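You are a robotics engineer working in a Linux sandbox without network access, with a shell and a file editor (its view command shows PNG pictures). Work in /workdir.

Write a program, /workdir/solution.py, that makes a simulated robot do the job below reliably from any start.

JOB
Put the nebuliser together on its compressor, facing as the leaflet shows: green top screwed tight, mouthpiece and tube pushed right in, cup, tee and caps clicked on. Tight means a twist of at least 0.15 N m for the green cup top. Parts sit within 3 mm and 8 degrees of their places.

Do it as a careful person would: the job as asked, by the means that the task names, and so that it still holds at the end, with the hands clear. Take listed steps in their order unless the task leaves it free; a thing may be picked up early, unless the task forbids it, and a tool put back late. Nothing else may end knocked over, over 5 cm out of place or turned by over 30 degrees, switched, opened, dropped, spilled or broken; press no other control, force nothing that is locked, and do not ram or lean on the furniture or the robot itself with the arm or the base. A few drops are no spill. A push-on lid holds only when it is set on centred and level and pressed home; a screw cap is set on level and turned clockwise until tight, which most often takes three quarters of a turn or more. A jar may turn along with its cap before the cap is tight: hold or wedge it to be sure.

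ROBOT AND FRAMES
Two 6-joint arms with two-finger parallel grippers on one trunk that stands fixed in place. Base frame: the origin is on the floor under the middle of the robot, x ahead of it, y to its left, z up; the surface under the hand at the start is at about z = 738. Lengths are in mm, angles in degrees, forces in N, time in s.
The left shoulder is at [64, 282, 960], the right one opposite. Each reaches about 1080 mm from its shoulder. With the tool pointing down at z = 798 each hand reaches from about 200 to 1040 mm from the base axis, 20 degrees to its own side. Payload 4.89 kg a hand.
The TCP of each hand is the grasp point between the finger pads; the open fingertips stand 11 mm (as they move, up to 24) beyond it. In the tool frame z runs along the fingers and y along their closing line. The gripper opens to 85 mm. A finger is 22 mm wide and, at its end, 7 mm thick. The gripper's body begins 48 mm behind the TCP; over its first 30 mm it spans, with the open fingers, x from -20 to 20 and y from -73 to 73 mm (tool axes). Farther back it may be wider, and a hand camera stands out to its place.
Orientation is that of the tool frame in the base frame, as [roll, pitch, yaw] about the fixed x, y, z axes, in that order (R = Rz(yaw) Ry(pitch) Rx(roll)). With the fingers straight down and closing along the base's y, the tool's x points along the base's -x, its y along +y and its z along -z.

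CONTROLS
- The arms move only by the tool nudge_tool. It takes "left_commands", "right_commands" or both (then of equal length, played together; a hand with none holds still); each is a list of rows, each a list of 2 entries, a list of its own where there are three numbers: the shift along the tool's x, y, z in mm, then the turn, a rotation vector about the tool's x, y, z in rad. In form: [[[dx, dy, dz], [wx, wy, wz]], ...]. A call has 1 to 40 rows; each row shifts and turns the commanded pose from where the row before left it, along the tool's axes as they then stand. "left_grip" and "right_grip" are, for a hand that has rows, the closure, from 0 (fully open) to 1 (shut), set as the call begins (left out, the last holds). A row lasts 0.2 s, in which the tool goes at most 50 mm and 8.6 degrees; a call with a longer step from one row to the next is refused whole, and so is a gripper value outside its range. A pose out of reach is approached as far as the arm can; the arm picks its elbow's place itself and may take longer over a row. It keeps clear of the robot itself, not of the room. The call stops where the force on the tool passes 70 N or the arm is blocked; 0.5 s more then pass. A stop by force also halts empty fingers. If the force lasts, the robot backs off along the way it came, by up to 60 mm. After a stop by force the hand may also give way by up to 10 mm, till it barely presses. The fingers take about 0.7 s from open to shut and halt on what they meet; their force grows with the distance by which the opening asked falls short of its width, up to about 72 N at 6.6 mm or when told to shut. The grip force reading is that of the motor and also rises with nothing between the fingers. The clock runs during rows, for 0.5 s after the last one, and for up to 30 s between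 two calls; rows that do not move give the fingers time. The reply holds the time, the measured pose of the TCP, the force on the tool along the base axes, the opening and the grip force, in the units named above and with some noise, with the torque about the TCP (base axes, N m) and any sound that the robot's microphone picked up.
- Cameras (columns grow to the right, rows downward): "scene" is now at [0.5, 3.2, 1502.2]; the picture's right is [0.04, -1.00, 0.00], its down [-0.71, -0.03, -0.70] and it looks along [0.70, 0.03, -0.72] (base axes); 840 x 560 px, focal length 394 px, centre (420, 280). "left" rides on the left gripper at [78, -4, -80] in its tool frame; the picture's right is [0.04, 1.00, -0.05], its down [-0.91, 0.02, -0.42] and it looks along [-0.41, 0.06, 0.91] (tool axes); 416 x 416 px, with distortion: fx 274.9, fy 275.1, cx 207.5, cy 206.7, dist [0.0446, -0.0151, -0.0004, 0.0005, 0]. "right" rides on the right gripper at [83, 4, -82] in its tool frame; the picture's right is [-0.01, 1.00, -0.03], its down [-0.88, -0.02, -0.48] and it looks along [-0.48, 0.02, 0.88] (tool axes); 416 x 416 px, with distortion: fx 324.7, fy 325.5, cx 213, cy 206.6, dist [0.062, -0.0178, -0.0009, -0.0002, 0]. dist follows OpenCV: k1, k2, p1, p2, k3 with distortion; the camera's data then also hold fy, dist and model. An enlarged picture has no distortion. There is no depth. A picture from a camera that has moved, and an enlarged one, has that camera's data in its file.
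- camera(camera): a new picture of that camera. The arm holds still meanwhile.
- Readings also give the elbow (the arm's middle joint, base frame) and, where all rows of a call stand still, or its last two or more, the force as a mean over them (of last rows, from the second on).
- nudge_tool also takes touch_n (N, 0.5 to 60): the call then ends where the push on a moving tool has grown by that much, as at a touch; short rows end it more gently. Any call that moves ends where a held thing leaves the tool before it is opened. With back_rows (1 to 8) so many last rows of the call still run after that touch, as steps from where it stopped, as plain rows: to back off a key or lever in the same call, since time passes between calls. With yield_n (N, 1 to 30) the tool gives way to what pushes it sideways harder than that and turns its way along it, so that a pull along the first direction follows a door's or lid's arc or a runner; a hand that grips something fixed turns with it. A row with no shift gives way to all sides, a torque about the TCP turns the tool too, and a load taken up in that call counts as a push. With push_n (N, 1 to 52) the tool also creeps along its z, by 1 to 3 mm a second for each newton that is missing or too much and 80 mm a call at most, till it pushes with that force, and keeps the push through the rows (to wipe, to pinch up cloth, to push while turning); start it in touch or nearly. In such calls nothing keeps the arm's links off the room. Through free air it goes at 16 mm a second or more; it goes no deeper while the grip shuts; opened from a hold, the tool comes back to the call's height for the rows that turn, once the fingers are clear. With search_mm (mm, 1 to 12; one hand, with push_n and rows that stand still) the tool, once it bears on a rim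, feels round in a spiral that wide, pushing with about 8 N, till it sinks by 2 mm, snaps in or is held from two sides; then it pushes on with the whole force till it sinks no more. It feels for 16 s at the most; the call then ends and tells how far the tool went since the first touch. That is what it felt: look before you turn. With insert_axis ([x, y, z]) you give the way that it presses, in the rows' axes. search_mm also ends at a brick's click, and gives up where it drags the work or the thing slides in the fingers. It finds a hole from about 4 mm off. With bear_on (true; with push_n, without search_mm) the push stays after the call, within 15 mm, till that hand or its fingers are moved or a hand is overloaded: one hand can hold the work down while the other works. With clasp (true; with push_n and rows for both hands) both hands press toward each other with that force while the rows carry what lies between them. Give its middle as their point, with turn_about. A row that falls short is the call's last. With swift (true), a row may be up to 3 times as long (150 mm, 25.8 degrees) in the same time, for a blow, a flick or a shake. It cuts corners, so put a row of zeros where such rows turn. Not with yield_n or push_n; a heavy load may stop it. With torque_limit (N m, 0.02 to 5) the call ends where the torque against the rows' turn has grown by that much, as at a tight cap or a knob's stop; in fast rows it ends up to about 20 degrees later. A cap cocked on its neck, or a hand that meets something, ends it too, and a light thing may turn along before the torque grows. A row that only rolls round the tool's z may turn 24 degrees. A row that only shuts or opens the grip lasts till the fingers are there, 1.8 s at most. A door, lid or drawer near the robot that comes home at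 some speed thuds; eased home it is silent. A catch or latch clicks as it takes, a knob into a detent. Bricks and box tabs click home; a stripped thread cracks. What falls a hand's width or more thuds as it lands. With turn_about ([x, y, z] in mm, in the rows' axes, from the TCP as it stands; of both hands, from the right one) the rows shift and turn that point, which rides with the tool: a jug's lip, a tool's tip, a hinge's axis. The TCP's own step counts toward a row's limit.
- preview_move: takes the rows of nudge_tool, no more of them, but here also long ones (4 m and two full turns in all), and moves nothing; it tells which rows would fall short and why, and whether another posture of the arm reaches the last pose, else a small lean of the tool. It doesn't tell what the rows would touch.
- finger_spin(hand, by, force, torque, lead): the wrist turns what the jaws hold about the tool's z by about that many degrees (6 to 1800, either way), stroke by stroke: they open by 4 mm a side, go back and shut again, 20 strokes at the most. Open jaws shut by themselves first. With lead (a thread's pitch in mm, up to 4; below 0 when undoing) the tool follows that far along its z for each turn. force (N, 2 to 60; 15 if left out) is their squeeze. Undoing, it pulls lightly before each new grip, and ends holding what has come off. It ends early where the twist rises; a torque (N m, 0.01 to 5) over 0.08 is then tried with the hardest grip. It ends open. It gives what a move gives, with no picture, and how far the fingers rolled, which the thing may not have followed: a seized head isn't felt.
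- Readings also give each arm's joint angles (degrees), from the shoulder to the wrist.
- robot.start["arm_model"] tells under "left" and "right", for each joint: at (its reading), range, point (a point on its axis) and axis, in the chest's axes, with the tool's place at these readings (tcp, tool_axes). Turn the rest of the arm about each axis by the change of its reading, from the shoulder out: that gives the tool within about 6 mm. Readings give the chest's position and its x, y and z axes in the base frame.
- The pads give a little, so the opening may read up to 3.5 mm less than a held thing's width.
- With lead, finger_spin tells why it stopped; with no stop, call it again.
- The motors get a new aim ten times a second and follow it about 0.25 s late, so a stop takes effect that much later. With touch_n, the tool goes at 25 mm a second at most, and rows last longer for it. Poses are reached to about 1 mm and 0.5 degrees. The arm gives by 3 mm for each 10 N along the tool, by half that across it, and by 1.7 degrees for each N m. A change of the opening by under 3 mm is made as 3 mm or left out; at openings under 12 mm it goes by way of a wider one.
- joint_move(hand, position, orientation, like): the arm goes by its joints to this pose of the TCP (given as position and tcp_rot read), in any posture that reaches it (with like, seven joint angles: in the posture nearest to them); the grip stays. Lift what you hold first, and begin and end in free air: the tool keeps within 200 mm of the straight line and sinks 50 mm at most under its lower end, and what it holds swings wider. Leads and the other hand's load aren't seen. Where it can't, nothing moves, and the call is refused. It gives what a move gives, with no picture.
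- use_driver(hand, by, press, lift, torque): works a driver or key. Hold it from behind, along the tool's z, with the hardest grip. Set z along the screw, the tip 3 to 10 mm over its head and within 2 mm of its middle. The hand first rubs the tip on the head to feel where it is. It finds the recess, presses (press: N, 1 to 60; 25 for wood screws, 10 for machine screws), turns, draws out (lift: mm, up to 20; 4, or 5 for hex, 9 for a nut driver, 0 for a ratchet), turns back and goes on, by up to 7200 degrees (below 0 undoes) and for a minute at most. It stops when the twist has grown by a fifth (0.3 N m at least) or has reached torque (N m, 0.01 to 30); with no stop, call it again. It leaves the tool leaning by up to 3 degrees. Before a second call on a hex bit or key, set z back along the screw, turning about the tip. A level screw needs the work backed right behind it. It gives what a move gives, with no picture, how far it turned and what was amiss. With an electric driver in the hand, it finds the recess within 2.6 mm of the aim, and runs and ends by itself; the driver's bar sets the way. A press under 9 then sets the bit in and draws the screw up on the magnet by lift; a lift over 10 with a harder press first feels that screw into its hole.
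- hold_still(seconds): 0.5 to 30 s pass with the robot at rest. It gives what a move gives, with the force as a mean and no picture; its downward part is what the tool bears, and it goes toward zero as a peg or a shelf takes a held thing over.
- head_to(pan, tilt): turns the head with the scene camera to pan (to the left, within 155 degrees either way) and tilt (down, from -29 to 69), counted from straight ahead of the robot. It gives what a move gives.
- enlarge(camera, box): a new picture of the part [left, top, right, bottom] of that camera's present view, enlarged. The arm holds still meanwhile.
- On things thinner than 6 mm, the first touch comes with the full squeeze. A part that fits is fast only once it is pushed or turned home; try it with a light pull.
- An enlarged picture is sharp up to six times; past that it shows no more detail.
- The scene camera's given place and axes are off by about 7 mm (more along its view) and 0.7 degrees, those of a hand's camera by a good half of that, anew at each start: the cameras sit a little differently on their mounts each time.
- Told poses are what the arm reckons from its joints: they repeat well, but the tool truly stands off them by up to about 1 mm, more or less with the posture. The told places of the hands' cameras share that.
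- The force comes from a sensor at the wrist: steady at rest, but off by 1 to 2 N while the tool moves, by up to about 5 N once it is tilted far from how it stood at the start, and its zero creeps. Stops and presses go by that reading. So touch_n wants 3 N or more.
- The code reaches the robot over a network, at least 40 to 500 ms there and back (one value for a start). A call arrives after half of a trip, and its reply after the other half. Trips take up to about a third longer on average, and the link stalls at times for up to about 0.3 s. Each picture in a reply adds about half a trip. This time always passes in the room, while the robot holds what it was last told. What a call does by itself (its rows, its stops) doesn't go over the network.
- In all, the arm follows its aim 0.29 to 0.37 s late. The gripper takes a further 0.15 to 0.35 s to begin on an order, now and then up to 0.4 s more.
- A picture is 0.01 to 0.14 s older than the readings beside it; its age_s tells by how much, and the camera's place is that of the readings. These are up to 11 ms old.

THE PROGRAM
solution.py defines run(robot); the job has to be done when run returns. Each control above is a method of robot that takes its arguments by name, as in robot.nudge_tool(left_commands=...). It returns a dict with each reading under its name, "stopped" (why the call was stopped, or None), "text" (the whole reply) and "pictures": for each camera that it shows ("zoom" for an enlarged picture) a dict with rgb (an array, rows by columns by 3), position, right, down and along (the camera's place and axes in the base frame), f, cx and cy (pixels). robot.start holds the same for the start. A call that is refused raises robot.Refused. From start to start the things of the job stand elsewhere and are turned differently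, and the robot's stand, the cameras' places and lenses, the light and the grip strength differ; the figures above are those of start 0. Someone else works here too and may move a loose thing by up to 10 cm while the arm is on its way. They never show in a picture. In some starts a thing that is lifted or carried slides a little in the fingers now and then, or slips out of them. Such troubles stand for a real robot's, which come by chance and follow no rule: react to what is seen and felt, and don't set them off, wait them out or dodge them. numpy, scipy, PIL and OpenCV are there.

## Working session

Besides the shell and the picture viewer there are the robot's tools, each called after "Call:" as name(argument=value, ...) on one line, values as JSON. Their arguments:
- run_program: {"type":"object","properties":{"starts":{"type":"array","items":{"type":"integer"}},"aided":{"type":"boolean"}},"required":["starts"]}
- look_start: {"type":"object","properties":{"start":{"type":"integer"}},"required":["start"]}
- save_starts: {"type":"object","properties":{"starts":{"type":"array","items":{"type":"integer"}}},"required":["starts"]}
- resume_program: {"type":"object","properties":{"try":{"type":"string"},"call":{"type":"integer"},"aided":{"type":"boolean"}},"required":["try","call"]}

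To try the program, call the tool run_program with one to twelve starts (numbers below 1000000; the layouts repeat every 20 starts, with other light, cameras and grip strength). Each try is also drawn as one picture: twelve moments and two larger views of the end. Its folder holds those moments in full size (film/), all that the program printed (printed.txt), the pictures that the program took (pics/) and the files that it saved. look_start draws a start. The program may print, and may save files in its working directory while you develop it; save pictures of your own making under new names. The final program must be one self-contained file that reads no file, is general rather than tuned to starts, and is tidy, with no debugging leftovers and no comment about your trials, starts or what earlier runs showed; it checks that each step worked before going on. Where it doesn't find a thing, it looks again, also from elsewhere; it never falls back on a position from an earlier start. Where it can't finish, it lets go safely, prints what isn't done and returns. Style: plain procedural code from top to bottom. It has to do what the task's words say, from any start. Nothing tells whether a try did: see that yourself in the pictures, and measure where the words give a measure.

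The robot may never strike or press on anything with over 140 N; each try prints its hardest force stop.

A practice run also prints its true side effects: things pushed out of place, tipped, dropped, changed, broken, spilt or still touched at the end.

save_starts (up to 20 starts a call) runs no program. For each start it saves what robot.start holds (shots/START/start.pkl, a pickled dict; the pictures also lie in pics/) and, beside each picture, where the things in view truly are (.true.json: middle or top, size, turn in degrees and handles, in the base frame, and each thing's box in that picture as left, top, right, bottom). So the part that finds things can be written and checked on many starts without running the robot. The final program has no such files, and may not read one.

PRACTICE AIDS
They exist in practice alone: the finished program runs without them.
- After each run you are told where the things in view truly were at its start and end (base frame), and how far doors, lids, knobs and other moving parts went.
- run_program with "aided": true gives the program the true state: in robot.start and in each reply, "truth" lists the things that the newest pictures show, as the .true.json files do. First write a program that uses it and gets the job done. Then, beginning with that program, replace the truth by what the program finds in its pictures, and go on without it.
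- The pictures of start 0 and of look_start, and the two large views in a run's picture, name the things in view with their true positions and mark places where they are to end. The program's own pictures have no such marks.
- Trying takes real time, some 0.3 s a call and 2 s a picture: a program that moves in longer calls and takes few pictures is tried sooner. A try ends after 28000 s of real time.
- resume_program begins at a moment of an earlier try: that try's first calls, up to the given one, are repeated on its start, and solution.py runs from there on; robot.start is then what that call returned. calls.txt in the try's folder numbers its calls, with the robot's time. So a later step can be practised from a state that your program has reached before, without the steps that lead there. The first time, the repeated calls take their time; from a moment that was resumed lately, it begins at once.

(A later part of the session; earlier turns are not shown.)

```bash
cd /workdir && cat dev/p0_head.py dev/p1_arm.py
```

```text
"""Put the nebuliser together on its compressor, in the leaflet's order.

The head's camera finds the things roughly, and the hands' cameras measure them by fitting their shapes to edges.
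Each part is then turned the right way up, put on by feel and looked at; a step that fails is tried again after
a new look round. run, at the end of the file, holds the order of the work.

Lengths are in mm and angles in degrees. A pose is a pair (position, rotation matrix).
"""
from contextlib import suppress
from itertools import product

import cv2
import numpy as np
from scipy import ndimage
from scipy.spatial.transform import Rotation

HANDS = ('left', 'right')
SIDE = {'left': 1, 'right': -1}
OTHER = {'left': 'right', 'right': 'left'}
EX, EY, UP = np.eye(3)
FULL_GAP = 85.2
SHUT = 2  # the opening of fingers that push as one

# The steps in order. For each part: the height of its seat over the compressor's top, how far it slides on,
# and how much of that way may be left when a light push is stopped.
SEATS = {'filter': (0, 9.4, 2.5), 'cover': (0, 20.4, 3.5), 'cup': (8.4, 11.4, 3.5), 'baffle': (25.6, 31.4, 2.5),
         'top': (48.2, 22, 6), 'tee': (69, 17.1, 3.5), 'cap': (119.7, 8.8, 3.5),
         'mouthpiece': (100.6, 17.5, 12), 'tube': (100.6, 17.5, 12)}
SIDEWAYS = {'mouthpiece': -1, 'tube': 1}  # which way they point along the compressor
CLICKING = ('cover', 'cup', 'tee', 'cap')
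FACING = ('cover', 'tee', 'mouthpiece')  # the others may sit turned any way
ROLLING = ('cover', 'mouthpiece')  # those of them that can roll between the fingers
TIGHT = 0.45  # N m
FIRM = 57  # N, the hardest push for a click or a fit
CHANCES = 3  # how often a grip may fail before it is given up

# How a part may be held: closing line (None for any across its axis), width, and the ends of the line to cover.
HOLDS = {'filter': [(None, 17.6, UP, UP * 19.3)], 'cover': [(None, 32.2, UP * 3, UP * 23)],
         'cup': [(None, 39, UP * 12.4, UP * 44)], 'baffle': [(None, 13.2, UP * 20, UP * 42.7)],
         'top': [(None, 46.6, UP * 0, UP * 12.9)], 'cap': [(None, 22.4, UP * 0, UP * 12.6)],
         'tee': [(EY, 28.6, UP * 3, UP * 25), (EX, 62.2, UP * 19, UP * 44), (UP, 58.3, [-7, 0, 29], [7, 0, 29])],
         'mouthpiece': [(EX, 27.4, UP * 22, UP * 54), (None, 26.4, UP * 18, UP * 29)],
         'tube': [(None, 26, UP * 24, UP * 84)]}
SUNK = {'filter': 9.4, 'baffle': 31.4}  # how much of a seated part the fingers can't get at

# Sections (height, radius) of the round parts at scale 1, from the end that goes on first.
SECTIONS = {
    'filter': [(0, 0), (0, 7.7), (1.1, 8.8), (19.3, 8.8), (20.4, 7.7), (20.4, 0)],
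    'cover': [(0, 13.2), (0, 16.1), (23.2, 16.1), (24.2, 15.1), (24.2, 0), (21, 0), (21, 13.2)],
    'cup': [(0, 5.5), (0, 16.4), (12.4, 16.4), (12.4, 19.5), (48.6, 19.5), (48.6, 16.6), (16.2, 16.6),
            (16.2, 3.9), (37.4, 3.9), (37.4, 0), (12, 0), (12, 5.5)],
    'baffle': [(0, 4.4), (0, 11.6), (2.2, 11.6), (2.2, 7.15), (22.6, 7.15), (22.6, 6.6), (42.7, 6.6),
               (44.6, 4.7), (44.6, 0), (22, 0), (22, 4.4)],
    'top': [(0, 20), (0, 23.3), (12.9, 23.3), (12.9, 15.4), (20.7, 15.4), (20.7, 10.7), (37.2, 10.7),
            (37.9, 10), (37.9, 8.2), (9.5, 8.2), (9.5, 20)],
    'tee': [(0, 13), (0, 14.4), (17.6, 14.4), (17.6, 13.6), (24, 13.4), (24, 0), (17, 0), (17, 11), (2, 11)],
    'cap': [(0, 8.3), (0, 11.2), (11.3, 11.2), (12.6, 9.9), (12.6, 0), (9, 0), (9, 8.3)],
    'mouthpiece': [(0, 8.6), (0, 9.9), (0.8, 10.7), (17.6, 10.7), (17.6, 13.2), (29.5, 13.2), (48, 14.2),
                   (66.3, 13.6), (66.3, 11.9), (29.5, 8.6)],
    'tube': [(0, 8.8), (0, 9.9), (0.8, 10.7), (17.4, 10.7), (17.4, 13.2), (31.1, 13.2), (31.1, 12.9),
             (105, 12.9), (105, 13.2), (116.8, 13.2), (116.8, 11.5)],
}
TEE_PEG = [(41, 0), (41, 10.7), (49.5, 10.7), (49.5, 7.8), (57.3, 7.8), (58.3, 6.8), (58.3, 0)]
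TEE_PIPE = [(-31.1, 13), (-31.1, 14.15), (31.1, 14.15), (31.1, 13), (29, 11), (-29, 11)]
TEE_PIPE_HEIGHT = 31.6
PIPE_WIDTH = 28.3
SQUEEZED = {'filter': (0.9, 0.9, 1)}  # how soft parts shrink in the fingers
CUP_MARKS = (21.3, 26.3, 31.3)
BILL = ([29.5, 48, 66.3], [1, 0.62, 0.45])  # how the mouthpiece flattens along its length

# The compressor's origin is on its top under the air spigot, with x toward the filter's end.
SPIGOT = [(0, 0), (0, 18.4), (7.8, 18.4), (7.8, 4.7), (18.8, 4.7), (19.8, 3.7), (19.8, 0)]
SOCKET = [(0, 9.2), (0, 12.5), (9.4, 12.5), (9.4, 10.4), (8.2, 9.2)]
SOCKET_AT = np.array([84.75, 39.0, 0])
CASE_MIDDLE = np.array([26.0, 13.0, -35.0])
CASE_HALF = np.array([92.6, 63.4, 35.0])
RACK_HALF = np.array([73.0, 53.5, 1.5])
RACK_PEGS = [(-29.5, 46), (-29.5, 14.5), (34.5, 46), (34.5, 14.5), (-20.3, -13.5), (-20.3, -44.5)]
RACK_HEIGHT = 16.6
RACK_BAR = (np.array([-58.5, -29, 6]), np.array([3.2, 10, 6]))

# Level rectangles (middle, half size) that show as edges: vents, slots, and the rack's plate and bar.
FRAMES = {'compressor': [((-42.5 + 7.8 * i, 48.75, 0), (1.4, 12.65, 0)) for i in range(8)],
          'cover': [((0, y, 24.2), (7.9, 0.8, 0)) for y in (-4.9, 0, 4.9)],
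          'rack': [(UP * 2 * RACK_HALF, RACK_HALF), (RACK_BAR[0] + UP * RACK_BAR[1], RACK_BAR[1])]}

# Colours against the table's, as logarithms: brightness, red over green, blue over green.
COLOURS = {'cap': (0.1, 0.45, -0.53), 'top': (-0.43, -0.45, -0.34), 'baffle': (-0.43, -0.33, 0.35),
           'tube': (0.05, -0.22, 0.19), 'filter': (0.2, 0.06, -0.25), 'tee': (0.55, 0.05, -0.055),
           'mouthpiece': (0.58, 0.05, -0.055), 'cup': (0.45, -0.02, -0.015), 'cover': (0.15, 0.01, 0),
           'rack': (0.4, -0.1, -0.13)}
# How far each part may be tipped about its x axis when it lies loose, and how far some may then be rolled.
RESTING = {'filter': (0, 90), 'cover': (0, 90, 180), 'cup': (0, 90, 180), 'baffle': (0, 97, 180),
           'top': (0, 90, 117, 180), 'tee': (0, 91, 101, 180), 'cap': (0, 90, 180),
           'mouthpiece': (0, 78, 90, 101, 110), 'tube': (0, 82, 90, 98, 180)}
ROLLED = {'tee': (90,), 'mouthpiece': (45, 90, 135)}

LEVEL = [0.01, 0.01, 1e4, 1e4, 1e4, 0.01]  # for fits in which a thing may only slide and turn on its level
PINCHED = [0.1, 1, 30, 3, 3, 1]  # likewise, in the tool's axes, for a thing that the fingers have just closed on
SLID = [0.1, 30, 0.3, 30, 2, 30]  # and for one that has slid between them
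SEATED = [30, 30, 0.01, 30, 30, 0.01]  # and, in its own axes, for one that is on its seat
FINE = (1.5, 1, 0.7, 0.5, 0.35)  # how far from its edges a fit looks, round by round
COARSE = (6, 6, 5, 4, 3, 2) + FINE
CELL = 2.0
GRID = np.stack(np.meshgrid(np.arange(200, 1302, CELL), np.arange(-900, 900, CELL), 0, indexing='ij'), -1)[:, :, 0]

job = {}  # all that is known about the robot and the things at the moment


class Setback(Exception):
    """A step didn't work as meant."""


# ---------------------------------------------------------------- geometry

def norm(v):
    return np.linalg.norm(v, axis=-1)


def unit(v):
    return v / (norm(v)[..., None] + 1e-12)


def rotation(vector):
    return Rotation.from_rotvec(vector).as_matrix()


def turn(axis, degrees):
    return rotation(np.asarray(axis) * np.radians(degrees))


def rotvec(R):
    return Rotation.from_matrix(R).as_rotvec()


def angle(a, b):
    return np.degrees(np.arctan2(norm(np.cross(a, b)), np.dot(a, b)))


def swing(a, b):
    """The shortest rotation that takes direction a to direction b."""
    axis = np.cross(a, b)
    return turn(unit(axis if norm(axis) > 1e-6 else np.cross(a, [0.6, 0.8, 0])), angle(a, b))


def compose(a, b):
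    return a[0] + a[1] @ b[0], a[1] @ b[1]


def inverse(a):
    return -a[1].T @ a[0], a[1].T


def shifted(pose, by):
    return pose[0] + by, pose[1]


def apart(a, b):
    """How far two poses are from each other, with a degree counting as a mm."""
    return norm(a[0] - b[0]) + np.degrees(norm(rotvec(a[1].T @ b[1])))


def tool_axes(along, closing):
    z = unit(along)
    y = unit(closing - z * (closing @ z))
    return np.array([np.cross(y, z), y, z]).T


def pointing_down(yaw=0.0, lean=0.0):
    """Fingers down, then leant to point forward, then turned about the vertical."""
    return turn(UP, yaw) @ turn(EY, -lean) @ np.diag([-1.0, 1, -1])


def block(middle, axes, half, radius=0.0):
    """A box, with its edges along z rounded outward by radius."""
    return np.asarray(middle, float), axes, np.asarray(half, float), radius


def grown(solids, by):
    return [(middle, axes, half + by, radius) for middle, axes, half, radius in solids]


def block_distance(solid, points):
    middle, axes, half, radius = solid
    q = np.abs((points - middle) @ axes) - half
    side = norm(np.maximum(q[..., :2], 0)) + np.minimum(q[..., :2].max(-1), 0) - radius
    return np.hypot(np.maximum(side, 0), np.maximum(q[..., 2], 0)) + np.minimum(np.maximum(side, q[..., 2]), 0)


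# ---------------------------------------------------------------- the arms and what is in their way

def call(control, **arguments):
    """Use a control, keep its readings, and listen for parts that click on or pop off."""
    reply = getattr(job['robot'], control)(**arguments)
    job['clicks due'] += ('pop' in reply['text']) - ('snap' in reply['text'])
    if 'left_position' in reply:
        job['readings'] = reply
    return reply


def reading(hand, name):
    return np.array(job['readings'][f'{hand}_{name}'], float)


def tool_pose(hand):
    return reading(hand, 'position'), Rotation.from_euler('xyz', reading(hand, 'tcp_rot'), degrees=True).as_matrix()


def arm_lengths(hand):
    model = job['robot'].start['arm_model'][hand]
    p, axis = np.array(model['point']), np.array(model['axis'])
    return {'base': p[0] + job['robot'].start['chest position'], 'offset': (p[5] - p[0]) @ axis[1],
            'upper': norm(np.cross(p[3] - p[1], axis[1])), 'fore': norm(p[4] - p[3]),
            'wrist': abs((p[6] - p[5]) @ axis[5]), 'tool': abs((model['tcp'] - p[5]) @ axis[6]),
            'range': np.array(model['range'])[[0, 1, 3, 4, 5, 6]]}


def posture(hand, pose):
    """Joint angles and the links as balls (x, y, z, radius) for a tool pose; None if out of reach."""
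    arm, side, (P, R) = job['arm'][hand], SIDE[hand], pose
    z = R[:, 2]
    wrist = P - z * arm['tool']
    w = wrist - arm['base']
    if np.hypot(w[0], w[1]) < abs(arm['offset']) + 60:
        return None
    heading = np.arctan2(w[1], w[0]) - np.arcsin(arm['offset'] / np.hypot(w[0], w[1]))
    ahead = np.array([np.cos(heading), np.sin(heading), 0])
    across = np.array([-ahead[1], ahead[0], 0])
    pitch = np.arctan2(-z @ ahead, -z[2])
    link = np.cos(pitch) * ahead - np.sin(pitch) * UP
    out, up = (w - arm['wrist'] * link) @ np.array([ahead, UP]).T
    cosine = (out ** 2 + up ** 2 - arm['upper'] ** 2 - arm['fore'] ** 2) / (2 * arm['upper'] * arm['fore'])
    if abs(cosine) > 0.975 or abs(z @ across) > 0.94:
        return None
    bend = np.arccos(cosine)
    lift = np.arctan2(out, up) - np.arctan2(arm['fore'] * np.sin(bend), arm['upper'] + arm['fore'] * cosine)
    angles = np.degrees([-side * heading, lift, bend, lift + bend - pitch, np.pi / 2 + np.arcsin(side * z @ across),
                         -side * np.arctan2(link @ R[:, 1], -link @ R[:, 0])])
    if np.any(angles < arm['range'][:, 0] + 6) or np.any(angles > arm['range'][:, 1] - 8):
        return None
    elbow = arm['base'] + arm['upper'] * (np.sin(lift) * ahead + np.cos(lift) * UP)
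    fore_end = arm['base'] + out * ahead + up * UP
    balls = [(*(elbow + (fore_end - elbow) * t), 58) for t in np.linspace(0, 1, 7)]
    balls += [(*(fore_end + across * arm['offset'] * t), 55) for t in (-0.2, 0.5, 1)]
    balls += [(*(wrist - link * (arm['wrist'] + 30)), 52), (*wrist, 55), (*(wrist - z * 30), 52)]
    return angles, np.array(balls)


def tip_reach(gap):
    """How far the fingertips stand beyond the TCP at this opening."""
    return np.interp(gap, [0, 25, 47, 65, 85], [24, 23.7, 21.7, 18, 11])


def hand_balls(pose, gap):
    """The gripper and its camera as balls."""
    half, tip = gap / 2, tip_reach(gap)
    finger = [(x, half + 3.5, tip - 3.6, 3.8) for x in (-7.5, 0, 7.5)]
    finger += [(x, half + 7, tip - back, 7.3) for x in (-4.5, 4.5) for back in (11, 19, 27, 35)]
    finger += [(0, half + 12, tip - 47, 14), (0, half + 23, tip - 50, 13), (0, half / 2 + 42, tip / 2 - 63, 17),
               (0, half / 2 + 12, -52, 19), (0, half / 4 + 50, -82, 17)]
    body = [(0, 0, -70, 22), (0, 24, -88, 22), (0, -24, -88, 22), (80, 0, -100, 25), (55, 2, -122, 15),
            (-42, 0, -100, 20)] + [(0, 0, z, 42) for z in (-130, -160, -190)]
    balls = np.vstack([finger, np.array(finger) * [1, -1, 1, 1], body])
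    return np.c_[balls[:, :3] @ pose[1].T + pose[0], balls[:, 3]]


def size_of(name):
    """Length and greatest radius of a part."""
    return np.max(SECTIONS[name] + (TEE_PEG if name == 'tee' else []), axis=0) * job['scale']


def middle_of(name, pose):
    return pose[0] + pose[1][:, 2] * size_of(name)[0] / 2


def blocks_of(name, pose):
    P, R = pose
    s = job['scale']
    if name == 'compressor':
        return [block(P + R @ CASE_MIDDLE * s, R, CASE_HALF * s - [8, 8, 0], 8),
                block(P + R @ [-41, -42, -14] * s, R, np.array([11, 30, 23]) * s),
                block(P + UP * 4 * s, R, [0, 0, 4 * s], 18.5 * s), block(P + UP * 10 * s, R, [0, 0, 10 * s], 5 * s),
                block(P + R @ SOCKET_AT * s, R, [0, 0, 9.5 * s], 12.5 * s)]
    if name == 'rack':
        pieces = [(UP * RACK_HALF, RACK_HALF), RACK_BAR]
        pieces += [((x, y, RACK_HEIGHT / 2), (3, 1.6, RACK_HEIGHT / 2)) for x, y in RACK_PEGS]
        return [block(P + R @ middle * s, R, np.array(half) * s) for middle, half in pieces]
    barrels = np.array([(12.9, 23.3), (20.7, 15.4), (37.9, 10.7)]) * s if name == 'top' else [size_of(name)]
    solids = [block(P + R[:, 2] * length / 2, R, [0, 0, length / 2], radius) for length, radius in barrels]
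    if name == 'tee':
        solids.append(block(P + R[:, 2] * TEE_PIPE_HEIGHT * s, R[:, [1, 2, 0]], [0, 0, 31.1 * s], 14.2 * s))
    return solids


def obstacles(but=()):
    things = [b for name, pose in job['poses'].items() if name not in but for b in blocks_of(name, pose)]
    return things + [b for name, b in job['room'].items() if name not in but]


def load_balls(hand, pose):
    if not job['held'][hand]:
        return np.zeros((0, 4))
    name, in_hand = job['held'][hand]
    return np.array([(*(middle + axes[:, 2] * t * max(half[2] - 0.6 * radius, 0)), radius * 1.1)
                     for middle, axes, half, radius in blocks_of(name, compose(pose, in_hand))
                     for t in np.linspace(-1, 1, 5)])


def arm_balls(hand, pose, gap):
    found = posture(hand, pose)
    return None if found is None else np.vstack([hand_balls(pose, gap), found[1]])


def whole_arm(hand):
    """An arm as it stands, with what it holds."""
    pose, gap = job['aim'][hand], reading(hand, 'finger_gap')
    balls = arm_balls(hand, pose, gap)
    return np.vstack([hand_balls(pose, gap) if balls is None else balls, load_balls(hand, pose)])


def ball_gap(a, b):
    return (norm(a[:, None, :3] - b[None, :, :3]) - a[:, None, 3] - b[None, :, 3]).min()


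def room_left(points, solids):
    """The distance of each point from the nearest of the blocks."""
    middle, axes, half, radius = map(np.array, zip(*solids))
    return block_distance((middle[:, None], axes, half[:, None], radius[:, None]), points).min(0)


def clearance(hand, pose, gap=None, but=(), loaded=False):
    """Least distance of the arm in this pose from the room, the things and the other arm."""
    balls = arm_balls(hand, pose, reading(hand, 'finger_gap') if gap is None else gap)
    if balls is None:
        return -999.0
    balls[:, 3] += np.clip(balls[:, 3] - 10, 0, 45) * 0.3
    over_table = (balls[:, 2] - balls[:, 3])[balls[:, 3] > 10].min() - job['table']
    if loaded:
        balls = np.vstack([balls, load_balls(hand, pose)])
    return min(over_table, (room_left(balls[:, :3], obstacles(but)) - balls[:, 3]).min(),
               ball_gap(balls, whole_arm(OTHER[hand])) - 10)


# ---------------------------------------------------------------- moving

def commands(hand, poses):
    steps = [compose(inverse(a), b) for a, b in zip([job['aim'][hand]] + poses, poses)]
    return {f'{hand}_commands': [[P.tolist(), rotvec(R).tolist()] for P, R in steps]}


def send(hand, poses, **options):
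    """Take the tool through poses, a row each."""
    while poses:
        batch, poses = poses[:40], poses[40:]
        reply = call('nudge_tool', **commands(hand, batch), **options)
        job['aim'][hand] = batch[-1]
        astray = norm(reading(hand, 'wrist_force')) < 7 and apart(job['aim'][hand], tool_pose(hand)) > 8
        if reply['stopped'] or 'push_n' in options or astray:
            job['aim'][hand] = tool_pose(hand)
        if 'left the tool' in (reply['stopped'] or ''):
            if job['held'][hand]:
                name, job['held'][hand] = job['held'][hand][0], None
                raise Setback(f'the {name} slipped out of the fingers')
            poses = batch[np.argmin([apart(pose, job['aim'][hand]) for pose in batch]):] + poses
        elif reply['stopped']:
            break
    return reply


def line(a, b, step=45.0, degrees=7.5):
    w = rotvec(b[1] @ a[1].T)
    n = int(max(norm(b[0] - a[0]) / step, np.degrees(norm(w)) / degrees)) + 1
    return [(a[0] + (b[0] - a[0]) * t, rotation(w * t) @ a[1]) for t in np.arange(1, n + 1) / n]


def glide(hand, pose, step=20.0, **options):
    return send(hand, line(job['aim'][hand], pose, step), **options)


def shift(hand, by, step=20.0, **options):
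    return glide(hand, shifted(job['aim'][hand], by), step, **options)


def stay(hand, rows=2, **options):
    return send(hand, [job['aim'][hand]] * rows, **options)


def set_gap(hand, gap):
    return stay(hand, 1, **{f'{hand}_grip': float(np.clip(1 - gap / FULL_GAP, 0, 1))})


def settle(hand, pose, within=0.45):
    """Go straight to a pose and trim what the joints' friction leaves over."""
    glide(hand, pose)
    for _ in range(4):
        P, R = tool_pose(hand)
        w = rotvec(pose[1] @ R.T)
        if norm(pose[0] - P) < within and norm(w) < 0.008:
            break
        glide(hand, (job['aim'][hand][0] + (pose[0] - P) * 0.7, rotation(w * 0.5) @ job['aim'][hand][1]))


def backed(pose, by):
    return shifted(pose, -pose[1][:, 2] * by)


def tare(hand):
    stay(hand, 3)
    job['tare'][hand] = reading(hand, 'wrist_force'), reading(hand, 'wrist_torque')


def felt(hand):
    return reading(hand, 'wrist_force') - job['tare'][hand][0]


def give(hand, force):
    """How far the arm gives under a force."""
    z = job['aim'][hand][1][:, 2]
    return 0.16 * force + 0.2 * z * (force @ z)


def hold_against():
    """Bring a bracing hand back along the compressor to where it took hold, bearing down a little."""
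    for hand, place in job['bracing'].items():
        way = job['poses']['compressor'][1][:, 0]
        for _ in range(3):
            off, force = (place - tool_pose(hand)[0]) @ way, felt(hand)
            if abs(off) > 0.6:
                aside = force - way * (force @ way) - 4 * UP
                shift(hand, give(hand, way * np.clip(7 * off, -8, 8) + 0.4 * aside))


def ease(hand):
    """Give way till the tool hardly presses; against a bracing hand, only as fast as that can follow."""
    for _ in range(16 if job['bracing'] else 8):
        force = felt(hand)
        if norm(force) < 2.5:
            break
        shift(hand, give(hand, force * min(8 / norm(force), 1) if job['bracing'] else force), 4)
        hold_against()
    job['aim'][hand] = tool_pose(hand)


def advance(hand, goal, way, most, beyond):
    """Push toward a pose in small steps, yielding sideways, up to a force or a click; gives how far short it ends."""
    due = job['clicks due']
    for _ in range(60):
        to_go, force = goal[0] - tool_pose(hand)[0], felt(hand)
        short, thrust = to_go @ way, -force @ way
        if short < -beyond or thrust > most or job['clicks due'] < due:
            break
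        aside = force + way * thrust
        trim = 0.08 * aside if norm(aside) > 2 else 0.4 * (to_go - way * short)
        shift(hand, way * (2.5 if 10 < thrust < most - 10 and not job['bracing'] else 1.5) + trim)
        hold_against()
    return short


def leg(hand, a, b):
    """A straight way between two poses, with the roll going the way round that the wrist allows."""
    ends = [posture(hand, pose) for pose in (a, b)]
    if None in ends:
        return None if ends[1] is None else line(a, b)
    tilt = rotvec(swing(a[1][:, 2], b[1][:, 2]))
    roll = np.degrees(rotvec((rotation(tilt) @ a[1]).T @ b[1])[2])
    by_joints = SIDE[hand] * ((ends[1][0][0] - ends[0][0][0]) - (ends[1][0][5] - ends[0][0][5]))
    roll += 360 * np.round((by_joints - roll) / 360)
    step = 30 if job['held'][hand] else 45
    n = int(max(norm(b[0] - a[0]) / step, np.hypot(np.degrees(norm(tilt)), roll) / 8)) + 1
    return [(a[0] + (b[0] - a[0]) * t, rotation(tilt * t) @ a[1] @ turn(UP, roll * t)) for t in np.arange(1, n + 1) / n]


def ways_out(hand, pose):
    """Poses by which the hand may leave a pose or come to it: above it, behind it, or toward the arm's side or base."""
    rises = np.unique(np.maximum(job['table'] + np.arange(60, 350, 70) - pose[0][2], 0))
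    inward = unit((job['arm'][hand]['base'] - pose[0]) * [1, 1, 0])
    aside = [EY * SIDE[hand] * 150 + UP * 50, inward * 80 + UP * 160]
    return [shifted(pose, by) for by in [*np.outer(rises, UP), *aside]] + [backed(pose, 150)]


def in_reach(hand, poses):
    every = len(poses) // 40 + 1
    return 'fall short' not in call('preview_move', **commands(hand, poses[::-every][::-1]))['text']


def route(hand, goal, margin=25):
    """The shortest clear way to a pose: straight, or by detours at its ends, or round by the arm's resting place."""
    here = job['aim'][hand]
    ends = [(pose[0], min(clearance(hand, pose, loaded=True) - 3, 10)) for pose in (here, goal)]
    ways = [[here, goal]] + [[here, out, *via, back, goal] for via in ([], [resting_pose(hand)])
                             for out in ways_out(hand, here) for back in ways_out(hand, goal)]
    for way in sorted(ways, key=lambda way: norm(np.diff([P for P, _ in way], axis=0)).sum() + len(way)):
        legs = [leg(hand, a, b) for a, b in zip(way, way[1:])]
        if None in legs:
            continue
        poses = [pose for part in legs for pose in part]
        if all(clearance(hand, pose, loaded=True) > min(margin, *(c + 0.1 * norm((pose[0] - P)[:2]) for P, c in ends))
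               for pose in poses) and in_reach(hand, poses):
            return poses
    return None


def travel(hand, goal):
    """Go to a pose by a clear way; once a hand has met something unforeseen, both feel their way for a while."""
    for _ in range(3):
        poses = route(hand, goal) or route(hand, goal, 10)
        if poses is None:
            raise Setback(f'no clear way for the {hand} hand')
        reply = send(hand, poses, touch_n=20) if job['bumped'] else send(hand, poses)
        if reply['stopped']:
            job['bumped'] = True
            raise Setback(f"the {hand} hand was stopped: {reply['stopped']}")
        if norm(tool_pose(hand)[0] - goal[0]) < 4.5:
            return
        job['aim'][hand] = tool_pose(hand)
    raise Setback(f'the {hand} hand fell short')


def resting_pose(hand):
    return np.array([400.0, 300 * SIDE[hand] - 30, job['table'] + 420]), pointing_down()


def rest(hand):
    """Draw an arm back, after the other one has made room if it is in the way."""
    other = OTHER[hand]
    if apart(job['aim'][hand], resting_pose(hand)) > 20:
        if not job['held'][other] and not route(hand, resting_pose(hand)):
            travel(other, shifted(resting_pose(other), UP * 130 + EY * SIDE[other] * 40))
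        travel(hand, resting_pose(hand))
```

```bash
cd /workdir && sed -n 1,345p dev/p4_hand.py
```

```text
# ---------------------------------------------------------------- choosing a grip

def lean_of(R):
    return angle(R[:, 2], -UP)


def strain(hand, pose):
    """How awkward a pose is for an arm."""
    away = (pose[0] - job['arm'][hand]['base']) * [1, 1, 0]
    return 0.2 * lean_of(pose[1]) + 0.015 * angle(pose[1][:, 1], np.cross(UP, away)) + 0.01 * norm(away)


def grips(name):
    """Ways to close the fingers on a part as it lies: the tool's axes, the width and the points to cover."""
    P, R = job['poses'][name]
    for closing, width, a, b in HOLDS[name]:
        stretch = P + np.linspace(a, b, 25) @ R.T * job['scale']
        across = unit(np.cross(R[:, 2], UP + EX * 0.01)) if closing is None else R @ closing
        for y, roll, lean in product((across, -across), range(-90, 90, 15) if closing is None else [0],
                                     (0, 6, -6, 12, -12, 24, -24, 36, -36, 44, -44, 52, -52, 60, -60)):
            T = turn(R[:, 2], roll) @ turn(y, lean) @ tool_axes(y * y[2] - UP, y)
            if lean_of(T) < 62 and abs(T[2, 1]) < 0.55:
                yield T, width * job['scale'], stretch


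def bites(T, width, stretch, floors):
    """Places for the fingertips that stay above the floors (normal, level), with their merit, the best first."""
    length, along, z = norm(stretch[-1] - stretch[0]), unit(stretch[-1] - stretch[0]), T[:, 2]
    middle = stretch.mean(0)
    stations = np.arange(-(length // 6) - 1, length // 6 + 2) * 3
    tips = (middle + stations[:, None, None] * along + np.array([[7.5], [5], [2.5]]) * z).reshape(-1, 3)
    for up, level in floors:
        lacking = level + 1.8 + 11 * abs(T[:, 0] @ up) + (width / 2 + 12) * abs(T[:, 1] @ up) - tips @ up
        tips -= z * np.maximum(lacking, 0)[:, None] / max(-z @ up, 0.1)
    q = (stretch - tips[:, None]) @ T
    inset = np.minimum(14 - np.abs(q[..., 0]), np.minimum(-q[..., 2], 37 + q[..., 2]))
    hold = np.clip(inset / 6, 0, 1).mean(1) * length
    merits = 10 * np.log(np.clip(hold, 0.1, min(0.7 * length, 22))) - 0.1 * norm(tips - middle)
    distinct = {tuple(np.round(tips[i])): (merits[i], tips[i]) for i in np.argsort(-merits) if hold[i] > 1.2}
    return list(distinct.values())


def room_for(hand, name, pose, gap, but=()):
    """The clearance of the hand at a part and on its ways in and out, as far as it matters."""
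    room = 8
    for there in (pose, backed(pose, 20), backed(pose, 50), shifted(pose, UP * 25), shifted(pose, UP * 60)):
        room = min(room, clearance(hand, there, gap, (name, 'table') + but))
        if room < 1:
            break
    return room


def braces(hand, name):
    """Grasps on the end of the tee's pipe that is opposite a part's seat, easiest first, with the room they need."""
    out, width = seat_of(name)[1][:, 2], PIPE_WIDTH * job['scale']
    point, across = on_compressor(-27 * SIDEWAYS[name], 0, SEATS[name][0]), np.cross(out, UP)
    found = []
    for roll, (lean, side) in product((0, 20, -20, 40, -40, 60, -60),
                                      ((0, -1), (15, -1), (30, -1), (45, -1), (60, -1), (60, 1), (75, 1))):
        T = turn(out, roll) @ turn(across, lean) @ tool_axes(-UP, across * side)
        grasp = backed((point, T), tip_reach(width) - 7)
        if all(clearance(hand, backed(grasp, back), width + 10, (name,)) > 2 for back in (0, 25, 50)):
            balls = arm_balls(hand, grasp, width + 10)
            way_in = [balls[balls[:, 3] > 15] + np.r_[(UP + 3 * SIDE[hand] * EY) * rise - T[:, 2] * 50, 0]
                      for rise in (0, 25, 50)]
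            found.append((grasp, np.vstack([balls] + way_in)))
    return sorted(found, key=lambda option: strain(hand, option[0]))


def plan(name, goals, seating):
    """The best way (hand, grasp, width, goal) to take a part to one of the poses that goals(tool axes) gives."""
    pose = job['poses'][name]
    points, options = points_of(name, pose), []
    most_lean = 62 if not seating else 2 if name == 'top' else 26
    under = tuple(part for part in job['done'] if seating and name not in SIDEWAYS and
                  norm((seat_of(part)[0] - seat_of(name)[0])[:2]) < 5)
    for T, width, stretch in grips(name):
        ends = [(goal, (goal[0], goal[1] @ pose[1].T @ T)) for goal in goals(T)]
        ends = [(goal, tool) for goal, tool in ends if lean_of(tool[1]) < most_lean]
        if not ends:
            continue
        up = pose[1] @ ends[0][0][1][2]
        floors = [(UP, points[:, 2].min())]
        if not seating or name not in SIDEWAYS:
            floors.append((up, (points @ up).min() + (SUNK.get(name, 0) * job['scale'] if seating else -0.5)))
        places = bites(T, width, stretch, floors)[:30 if name in SIDEWAYS else 2]
        for hand in HANDS:
            easiest = sorted(ends, key=lambda end: strain(hand, end[1]))[:12]
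            failures = sum(side == hand and norm(rotvec(axes.T @ pose[1].T @ T)) < 0.7 for side, axes in job['failed'])
            cost = strain(hand, (pose[0], T)) + strain(hand, easiest[0][1]) + 3 * failures
            options += [(merit - cost, hand, backed((tip, T), tip_reach(width)), width, easiest)
                        for merit, tip in places if failures < CHANCES]
    helpers = {hand: braces(OTHER[hand], name) for hand in HANDS if seating and name in SIDEWAYS}
    best, best_merit = None, -np.inf
    for merit, hand, grasp, width, ends in sorted(options, key=lambda option: -option[0]):
        if merit <= best_merit:
            break
        room = room_for(hand, name, grasp, width + 10)
        merit -= 1.5 * (8 - room)
        for goal, _ in ends if room >= 1 and merit > best_merit else []:
            tool = compose(goal, compose(inverse(pose), grasp))
            hover = shifted(tool, goal[1][:, 2] * 40 * seating + UP * 60)
            if posture(hand, hover) and room_for(hand, name, tool, width + 10, under) >= 1:
                between = max([0] + [ball_gap(balls, arm_balls(hand, tool, width + 10))
                                     for _, balls in helpers[hand]]) if helpers else 50
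                if between > 20 and merit - 0.3 * max(50 - between, 0) > best_merit:
                    best, best_merit = (hand, grasp, width, goal), merit - 0.3 * max(50 - between, 0)
                break
    return best


def free_spot(name, near):
    """A roomy place on the table that both hands reach well."""
    spots = GRID[::10, ::10].reshape(-1, 3) + UP * job['table']
    room = np.minimum(room_left(spots + UP * 10, obstacles((name, 'table'))), 130) + np.minimum(on_table(spots), 170)
    return spots[np.argmax(room - 0.3 * norm(spots[:, :2] - [540, np.clip(near[1], -150, 150)]))]


def laid_down(name, R, T, tip, spot):
    """Poses on spot for a part now turned R in a tool turned T, with its axis tip degrees from upright."""
    heading = unit((R[:, 2] + 0.01 * R[2, 2] * T[:, 2]) * [1, 1, 0] + EX * 1e-6)
    R = swing(R[:, 2], UP * np.cos(np.radians(tip)) + heading * np.sin(np.radians(tip))) @ R
    P = set_on(name, R, spot)[0] - spot
    return [compose((spot, turn(UP, yaw)), (P, R)) for yaw in range(0, 360, 30)]


def resting_tip(name, R):
    """The angle from upright at which a part that is turned about so rests on the table."""
    tip = min(RESTING[name], key=lambda tip: abs(tip - angle(R[:, 2], UP)))
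    if name in SIDEWAYS and tip % 180:
        return 101 if name == 'mouthpiece' and abs(R[2, 0]) < 0.35 else 90
    return tip


def plan_seating(name):
    P, R = seat_of(name)
    seats = [(P, R @ turn(UP, a)) for a in range(0, 360, 180 if name in FACING else 15)]
    return plan(name, lambda T: seats, True)


def plan_righting(name):
    """A way to put a part on a free spot, up to a quarter turn nearer to how it is to sit."""
    P, R = job['poses'][name]
    spot, tip = free_spot(name, P), resting_tip(name, R)
    if tip == {'mouthpiece': 101, 'tube': 90}.get(name, 0):
        return None
    if name == 'mouthpiece':
        flat = [set_on(name, turn(UP, yaw) @ turn(EX, 101) @ turn(UP, roll), spot)
                for yaw in range(0, 360, 30) for roll in (0, 180)]
        way = plan(name, lambda T: flat, False)
        if way or tip == 0:
            return way
    return plan(name, lambda T: laid_down(name, R, T, 0 if 0 < tip < 110 else 90, spot), False)


def plan_fetching(name):
    """A way to put a part on a free spot as it lies, turned so that the work on it can go on from there."""
    P, R = job['poses'][name]
    goals, failed, job['failed'] = [], job['failed'], []
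    for goal in laid_down(name, R, pointing_down(), resting_tip(name, R), free_spot(name, P)):
        job['poses'][name] = goal
        if plan_seating(name) or plan_righting(name):
            goals.append(goal)
    job['poses'][name], job['failed'] = (P, R), failed
    return plan(name, lambda T: goals, False)


def lanes(name):
    """Free straight ways on which a part can slide: their merit, the place behind the part, and the shift."""
    points, foot = points_of(name, job['poses'][name])[::4], foot_of(name, job['poses'][name])
    others = obstacles((name, 'table'))
    for heading in range(0, 360, 15):
        way = turn(UP, heading) @ job['poses']['compressor'][1][:, 0]
        for far in range(20, 170, 20):
            if room_left(points + way * far, others).min() < min(room_left(points, others).min() - 2, 0):
                break
            end = foot + way * far
            room = min(room_left(end[None] + UP * 10, others)[0], on_table(end) / 2, 65)
            yield room - 0.1 * far, foot + way * (((points - foot) @ way).min() - 22), way * far


def plan_shoving(name):
    """The best way (hand, start, end) for the shut fingers to slide a part to where it has room."""
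    options = []
    for (merit, place, by), hand, yaw, lean in product(lanes(name), HANDS, (0, 90, 180, 270), (0, 20, -20, 40, -40)):
        R = pointing_down(np.degrees(np.arctan2(by[1], by[0])) + yaw, lean)
        start = backed((place + UP * (4 + 11 * abs(R[2, 0])), R), tip_reach(SHUT))
        options.append((merit - strain(hand, start), hand, start, shifted(start, by)))
    for _, hand, start, end in sorted(options, key=lambda option: -option[0]):
        if (all(room_for(hand, name, pose, SHUT) > 2 for pose in line(start, end, 15))
                and clearance(hand, start, SHUT, ('table',)) > 2 and route(hand, backed(start, 50), 10)):
            return hand, start, end
    raise Setback(f'no hand can get at the {name}')


# ---------------------------------------------------------------- handling

def part_view(hand, name, pose):
    length, radius = size_of(name)
    return close_up(hand, middle_of(name, pose), np.hypot(length, 2 * radius) + 30)


def close_on(hand, name, grasp, width):
    """Feel the way in from just behind a grasp, and close the fingers there."""
    tare(hand)
    glide(hand, backed(grasp, 2), 5, touch_n=5)
    if norm(felt(hand)) < 5 and norm(tool_pose(hand)[0] - grasp[0]) < 7:
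        settle(hand, grasp)
        set_gap(hand, width - (9 if name in SIDEWAYS or name == 'tee' else 5.5))
        if -4 < reading(hand, 'finger_gap') - width < 2.5:
            return
        set_gap(hand, width + 10)
    glide(hand, backed(grasp, 50))
    raise Setback(f'the fingers got no hold of the {name}')


def take(name, hand, grasp, width):
    """Take hold of a part, and measure how it sits in the fingers."""
    grip = hand, job['poses'][name][1].T @ grasp[1]
    rest(OTHER[hand])
    set_gap(hand, width + 10)
    job['trying'] = [grip] * CHANCES  # a grip that the hand can't get to is given up at once
    travel(hand, backed(grasp, 50))
    job['trying'] = [grip]
    pose = job['poses'].pop(name)
    seen, share = fit(name, pose, [part_view(hand, name, pose)], FINE, LEVEL)
    if share < 0.45:
        raise Setback(f'the {name} is not where it was')
    close_on(hand, name, shifted(grasp, middle_of(name, seen) - middle_of(name, pose)), width)
    freedom = (LEVEL, np.eye(3)) if abs(pose[1][2, 2]) > 0.996 else (PINCHED, grasp[1])
    job['held'][hand] = name, compose(inverse(tool_pose(hand)), seen)
    seen, _ = fit(name, seen, [part_view(hand, name, seen)], FINE, *freedom)
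    job['held'][hand] = name, compose(inverse(tool_pose(hand)), seen)


def has_slid(hand):
    """Whether the held part has shifted much in the fingers. Its place in them is taken anew if another fits better."""
    name, in_hand = job['held'][hand]
    shots = [part_view(hand, name, compose(tool_pose(hand), in_hand))]
    tool = tool_pose(hand)
    pose = compose(tool, in_hand)
    seen, share = pose, fit(name, pose, shots, FINE[-1:])[1]
    for spreads, firm in ((FINE, PINCHED), (COARSE, SLID)):
        other, better = fit(name, pose, shots, spreads, firm, tool[1])
        if better > share + 0.1:
            seen, share = other, better
    slid = share < 0.5 or apart(pose, seen) > 4.5
    if name in ROLLING:
        rolled = fit(name, seen, shots, FINE * 2, SEATED, seen[1])[0][1]
        seen = seen[0], swing(rolled[:, 2], seen[1][:, 2]) @ rolled
    job['held'][hand] = name, compose(inverse(tool), seen)
    return slid


def tool_for(hand, goal):
    return compose(goal, inverse(job['held'][hand][1]))


def let_go(hand):
    ease(hand)
    if job['held'][hand]:
        name, in_hand = job['held'][hand]
        job['poses'][name], job['held'][hand] = compose(tool_pose(hand), in_hand), None
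    set_gap(hand, reading(hand, 'finger_gap') + 11)
    glide(hand, backed(job['aim'][hand], 50), 12)


def set_down(hand, goal):
    """Set the held part on the table by touch, and see how it has come to rest."""
    name = job['held'][hand][0]
    travel(hand, shifted(tool_for(hand, goal), UP * 35))
    has_slid(hand)
    glide(hand, shifted(tool_for(hand, goal), UP * 14), 4)
    tare(hand)
    advance(hand, tool_for(hand, goal), -UP, 2.5, 5)
    let_go(hand)
    if not examine(name, foot_of(name, goal), 15):
        del job['poses'][name]
        raise Setback(f'the {name} did not stay where it was put')


def put_aside(hand):
    """Leave the held part on its seat or a free spot, or else, if there is no way to one, right under the hand."""
    name, in_hand = job['held'][hand]
    P, R = compose(tool_pose(hand), in_hand)
    if on_seat(name, (P, R)):
        return let_go(hand)
    with suppress(Setback):
        rest(OTHER[hand])
    goal = max((goal for near in (P, resting_pose(hand)[0])
                for goal in laid_down(name, R, tool_pose(hand)[1], resting_tip(name, R), free_spot(name, near))),
               key=lambda goal: 5 * room_for(hand, name, tool_for(hand, goal), None)
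               - strain(hand, tool_for(hand, goal)))
    under = set_on(name, R, np.r_[middle_of(name, (P, R))[:2], job['table']])
    shut_in = not route(hand, shifted(tool_for(hand, goal), UP * 35), 10)
    set_down(hand, under if shut_in and room_for(hand, name, tool_for(hand, under), None) > 0 else goal)


def shove(name):
    """Slide a part gently out of a place where the fingers can't close on it; it then has to be found anew."""
    hand, start, end = plan_shoving(name)
    set_gap(hand, SHUT)
    travel(hand, backed(start, 50))
    del job['poses'][name]
    job['failed'] = []
    send(hand, line(job['aim'][hand], start, 5) + line(start, end, 5), touch_n=4)
    glide(hand, backed(shifted(job['aim'][hand], 3 * unit(start[0] - end[0])), 50), 12)


def hold_before(hand, before, away):
    """Carry the held part near to its seat, and see that it is still held as it was."""
    name = job['held'][hand][0]
    travel(hand, shifted(tool_for(hand, compose(seat_of(name), before)), away))
    if has_slid(hand) and job['fussy']:
        raise Setback(f'the {name} slid in the fingers')


def bring(name):
    """Get a part into a hand, over the table if it has to be turned, and hold it just before its seat."""
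    for _ in range(5):
        for hand in HANDS:
            rest(hand)
        direct = plan_seating(name)
        way = direct or plan_righting(name) or plan_fetching(name)
        if not way:
            shove(name)
            raise Setback(f'the {name} had to be slid clear')
        hand, grasp, width, goal = way
        take(name, hand, grasp, width)
        shift(hand, UP * 40, 10)
        if direct:
            break
        set_down(hand, goal)
        job['failed'] = []  # in a new place every grip gets a new chance
    else:
        raise Setback(f'the {name} could not be turned the right way')
    before = UP * (SEATS[name][1] * job['scale'] + 5), seat_of(name)[1].T @ goal[1]
    hold_before(hand, before, goal[1][:, 2] * 12 + UP * 60 if name in SIDEWAYS else UP * 50)
    if name in SIDEWAYS:
        follow_compressor([look_from(OTHER[hand], on_compressor(0, 0, 60), 220, 0, 10, 220)])
        hold_before(hand, before, goal[1][:, 2] * 12)
    else:
        follow_compressor([compressor_view(hand)])
    settle(hand, tool_for(hand, compose(seat_of(name), before)))
    tare(hand)
```

```bash
cd /workdir && sed -n 345,560p dev/p4_hand.py; cat dev/p5_run.py
```

```text
    tare(hand)
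    return hand


def way_home(hand):
    """The tool's pose with the held part slid right home, and the direction of that."""
    name, in_hand = job['held'][hand]
    way = -seat_of(name)[1][:, 2]
    return shifted(tool_pose(hand), way * ((seat_of(name)[0] - compose(tool_pose(hand), in_hand)[0]) @ way)), way


def push(hand, most):
    """Push the held part toward its place, up to a force; gives how far short it ends."""
    return advance(hand, *way_home(hand), most, 5)


def feel_round(hand):
    """Feel for the opening with a part that has landed on its rim."""
    ease(hand)
    stay(hand, 5, push_n=12, search_mm=5, insert_axis=(way_home(hand)[1] @ job['aim'][hand][1]).tolist())


def withdraw(hand, start):
    """Give up on a part that won't go on, and draw it clear without letting go."""
    ease(hand)
    glide(hand, shifted(start, -15 * way_home(hand)[1]), 4)
    raise Setback(f"the {job['held'][hand][0]} did not slide onto its seat")


def slide_on(hand):
    """Slide the held part down onto its seat with a light push."""
    start, left_over = job['aim'][hand], SEATS[job['held'][hand][0]][2] * job['scale']
    short = push(hand, 7)
    if short > left_over:
        short = push(hand, 14)
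    if short > left_over:
        feel_round(hand)
        short = push(hand, 14)
    if short > left_over or short < -5:
        withdraw(hand, start)


def from_above(point, gap, yaws, leans=(0,)):
    """The hand and the pose that get the fingertips to a point most easily; leaning, they get their low edge there."""
    options = []
    for hand, yaw, lean in product(HANDS, yaws, leans):
        R = pointing_down(yaw, lean)
        pose = point - R @ [11 * np.sign(lean), 0, tip_reach(gap)], R
        room = min(clearance(hand, shifted(pose, UP * rise), gap, tuple(job['poses'])) for rise in (0, 50))
        cost = strain(hand, pose) + 3 * lean + 0.05 * norm(pose[0] - job['aim'][hand][0]) - min(room, 10)
        options.append((cost, hand, pose))
    return min(options, key=lambda option: option[0])[1:]


def press(name):
    """Press a part home with the fingertips, till it clicks if a click is due."""
    gap = 28 * job['scale'] if name == 'cup' else SHUT
    short = max(job['poses'][name][0][2] - seat_of(name)[0][2], 0)
    hand, home = from_above(seat_of(name)[0] + UP * size_of(name)[0], gap, range(-90, 91, 30), (0, 10, 20))
    rest(OTHER[hand])
    travel(hand, backed(home, short + 30))
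    set_gap(hand, gap)
    settle(hand, backed(home, short + 3))
    tare(hand)
    advance(hand, home, -UP, FIRM if name in CLICKING or job['clicks due'] > 0 else 10, 6)
    ease(hand)
    shift(hand, UP * 40)


def take_seated(name):
    """Take hold of a part that is on its seat; gives the hand."""
    for hand in HANDS:
        rest(hand)
    way = plan(name, lambda T: [job['poses'][name]], True)
    if not way:
        raise Setback(f'no hand can get at the {name}')
    take(name, *way[:3])
    return way[0]


def askew(name):
    """How far a seated part is turned about its axis from facing as the leaflet shows."""
    x, y, _ = job['poses'][name][1][:, 0] @ seat_of(name)[1]
    return (np.degrees(np.arctan2(y, x)) + 90) % 180 - 90


def square_up(name):
    """Turn a seated part straight if it is askew."""
    P, off = job['poses'][name][0], askew(name)
    if abs(off) > 4:
        hand = take_seated(name)
        straight = compose((P, turn(seat_of(name)[1][:, 2], -off)), shifted(job['aim'][hand], -P))
        send(hand, line(job['aim'][hand], straight, degrees=1), torque_limit=0.5 if name in SIDEWAYS else 0.25)
        let_go(hand)
        inspect(name)
    if abs(askew(name)) > 6:
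        raise Setback(f'the {name} is askew')


def twist(hand):
    return (reading(hand, 'wrist_torque') - job['tare'][hand][1])[2]


def roll(hand, degrees, step, **options):
    P, R = job['aim'][hand]
    angles = np.linspace(0, degrees, int(abs(degrees) / step) + 1)[1:]
    return send(hand, [(P, R @ turn(UP, a)) for a in angles] + [(P, R @ turn(UP, degrees))] * 2, **options)


def tighten(hand, degrees):
    """Twist clockwise by single degrees, till the top is tight or the compressor turns along; tells if it is tight.

    The hand bears down meanwhile, which holds the compressor to the table.
    """
    advance(hand, tool_pose(hand), -UP, 10, 3)
    twists = [0, twist(hand)]
    while len(twists) < degrees + 2 and twists[-1] < TIGHT and not 0.3 < twists[-1] < max(twists[:-1]) + 0.01:
        roll(hand, 1, 1)
        twists.append(twist(hand))
    return max(twists) > 0.2


def screw(hand, again):
    """Turn the held top clockwise, stroke by stroke, till it is tight; one that has stuck is first eased back."""
    width = reading(hand, 'finger_gap')
    if again:
        roll(hand, -60, 6)
    for _ in range(36):
        if -SIDE[hand] * reading(hand, 'joint angles')[6] > 90:
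            ease(hand)
            set_gap(hand, width + 12)
            roll(hand, -180, 20)
            set_gap(hand, width - 6)
        if (roll(hand, 30, 2.5, push_n=10, torque_limit=0.2)['stopped'] or twist(hand) > 0.15) and tighten(hand, 11):
            return
    let_go(hand)
    raise Setback('the top did not get tight')


def has_swung(name):
    """Whether a part in the tee has swung aside with it, the way that undoes the top."""
    offset = middle_of(name, job['poses'][name]) - middle_of(name, seat_of(name))
    return np.cross(seat_of(name)[1][:, 2], offset)[2] > 2


def retighten():
    """Make sure that the top is still tight, by a twist of the tee, with which it turns."""
    width, (x, y, _) = PIPE_WIDTH * job['scale'], job['poses']['compressor'][1][:, 0]
    yaw = np.degrees(np.arctan2(y, x))
    height = SEATS['tube'][0] - 7
    hand, grasp = from_above(on_compressor(0, 0, height), width, (yaw, yaw + 180))
    rest(OTHER[hand])
    set_gap(hand, width + 12)
    travel(hand, backed(grasp, 50))
    follow_compressor([compressor_view(hand)])
    close_on(hand, 'tee', (on_compressor(0, 0, height) + UP * tip_reach(width), grasp[1]), width)
    start, tight = job['aim'][hand], tighten(hand, 14)
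    if not tight:
        glide(hand, start)
    let_go(hand)
    if not tight or job['clicks due'] > 0:
        press('cap')
        raise Setback('the top or the tee has come loose')


def brace(hand, name):
    """Hold the tee, clear of the other hand, so that the compressor can't slide or tip when a part is pushed in."""
    width = PIPE_WIDTH * job['scale']
    other = arm_balls(OTHER[hand], way_home(OTHER[hand])[0], 40)
    set_gap(hand, width + 10)
    for grasp, balls in sorted(braces(hand, name), key=lambda option: -min(ball_gap(option[1], other), 42)):
        if ball_gap(balls, other) > 14 and route(hand, backed(grasp, 50)):
            travel(hand, backed(grasp, 50))
            return close_on(hand, 'tee', grasp, width)
    raise Setback('no hand can hold the tee')


def push_in(hand, again):
    """Push the held part right into the tee while the other hand holds against it."""
    name, start = job['held'][hand][0], job['aim'][hand]
    brace(OTHER[hand], name)
    job['bracing'] = {OTHER[hand]: tool_pose(OTHER[hand])[0]}
    try:
        if push(hand, 22) > SEATS[name][2] * job['scale']:
            feel_round(hand)
        if (push(hand, 28) > 0.8 or again) and push(hand, FIRM - 5) > 8:
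            withdraw(hand, start)
        ease(hand)
    finally:
        job['bracing'] = {}
        let_go(OTHER[hand])


def inspect(name):
    """See that a part sits in its place."""
    shots = seat_views(name)
    follow_compressor(shots)
    (P, R), (home, axes) = job['poses'][name], seat_of(name)
    out = axes[:, 2]
    fits = [fit(name, (home + out * short, swing(R[:, 2], out) @ R), shots, firm=SEATED, axes=axes)
            for short in (0, (P - home) @ out)]
    loose, share = fit(name, (P, R), shots)
    pose, share = max(fits + [(loose, share - 0.1)], key=lambda result: result[1])
    if share < 0.4:
        del job['poses'][name]
        raise Setback(f'the {name} is not seen on its seat')
    job['poses'][name] = straightened(name, pose)
    P, R = compose(inverse(seat_of(name)), pose)
    proud = P[2] > (1.2 if name in SIDEWAYS and job['fussy'] else 1.8)
    if proud or norm(middle_of(name, pose) - middle_of(name, seat_of(name))) > 2.7 or angle(R[:, 2], UP) > 6:
        raise Setback(f'the {name} is not right home')


# ---------------------------------------------------------------- the job

def begin(robot):
    job.clear()
    job.update({'robot': robot, 'readings': robot.start, 'scale': 1.0, 'table': 738.0, 'measured': False,
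                'in place': False, 'clicks due': 0, 'bracing': {}, 'failed': [], 'trying': [], 'fussy': True,
                'bumped': False, 'poses': {}, 'done': [], 'held': dict.fromkeys(HANDS), 'tare': {}, 'table colour': {},
                'camera error': {camera: np.zeros(6) for camera in HANDS + ('scene',)}})
    job['table top'] = block(EX * 600, np.eye(3), [200, 350, 2000])
    job['room'] = {'table': block(UP * (job['table'] - 50), np.eye(3), [1500, 1500, 50])}
    job['shapes'] = {name: make_shape(name) for name in [*SEATS, 'compressor', 'rack']}
    job['shapes']['built'] = job['shapes']['compressor']
    job['arm'] = {hand: arm_lengths(hand) for hand in HANDS}
    job['aim'] = {hand: tool_pose(hand) for hand in HANDS}
    job['lens'] = {camera: as_shot(camera, picture) for camera, picture in robot.start['pictures'].items()}
    job['mount'] = {hand: compose(inverse(tool_pose(hand)), job['lens'][hand]['told']) for hand in HANDS}


def survey(step):
    """Empty the hands and see where everything is."""
    for hand in HANDS:
        if job['held'][hand]:
            put_aside(hand)
    scene = overview()
    if not job['measured']:
        find_room(scene)
        measure_compressor(scene)
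        scene = overview()
        correct_head(scene)
        find_room(scene)
        if 'plant' not in job['room']:
            find_plant(corner_view())
        if 'leaflet' in job['room']:
            middle, axes, half, _ = job['room']['leaflet']
            find_leaflet(wide_view(middle - axes[:, 2] * half[2] - EX * 40))
        find_rack(scene)
        job['measured'] = True
    else:
        check_compressor(scene)
        if step in SEATS and (started(step) or step not in job['poses']):
            check_seat(step)
    take_stock(scene)


def put_on(name):
    """Put a part on, or finish that if it is already on its seat."""
    if name not in job['poses']:
        raise Setback(f'the {name} is not found')
    again = started(name)
    if again and name != 'top' and name not in SIDEWAYS:
        press(name)
    elif again and has_swung(name):
        retighten()
    else:
        hand = take_seated(name) if again else bring(name)
        if name in SIDEWAYS:
            push_in(hand, again)
        else:
            slide_on(hand)
        if name == 'top':
            screw(hand, again)
        let_go(hand)
        if job['clicks due'] > 0:
            press('cap' if name in SIDEWAYS else name)
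    inspect(name)
    if name in ROLLING:
        square_up(name)
    if job['fussy'] and job['clicks due'] > 0:
        raise Setback('no click was heard')
    job['done'].append(name)
    job['shapes']['built'] = make_shape('compressor', job['done'])


def persevere(step):
    """Try a step, after a new look round whenever it fails and less fussily in the end; tells if it worked."""
    job['failed'], job['bumped'], job['clicks due'] = [], False, int(step in CLICKING)
    for attempt in range(10):
        job['trying'], job['fussy'] = [], attempt < 3
        try:
            if attempt or not job['measured']:
                survey(step)
            if step in SEATS:
                put_on(step)
            else:
                retighten()
            return True
        except (Setback, job['robot'].Refused) as setback:
            print(f'{step}: {setback}')
            job['failed'] += job['trying']
    return False


def run(robot):
    begin(robot)
    call('head_to', pan=0, tilt=48)
    steps = [*SEATS, 'last check of the top']
    while steps and persevere(steps[0]):
        steps.pop(0)
    for hand in HANDS:
        with suppress(Setback, robot.Refused):
            if job['held'][hand]:
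                put_aside(hand)
        with suppress(Setback, robot.Refused):
            rest(hand)
    print('Not done: ' + ', '.join(steps) if steps else 'The nebuliser is put together.')
```

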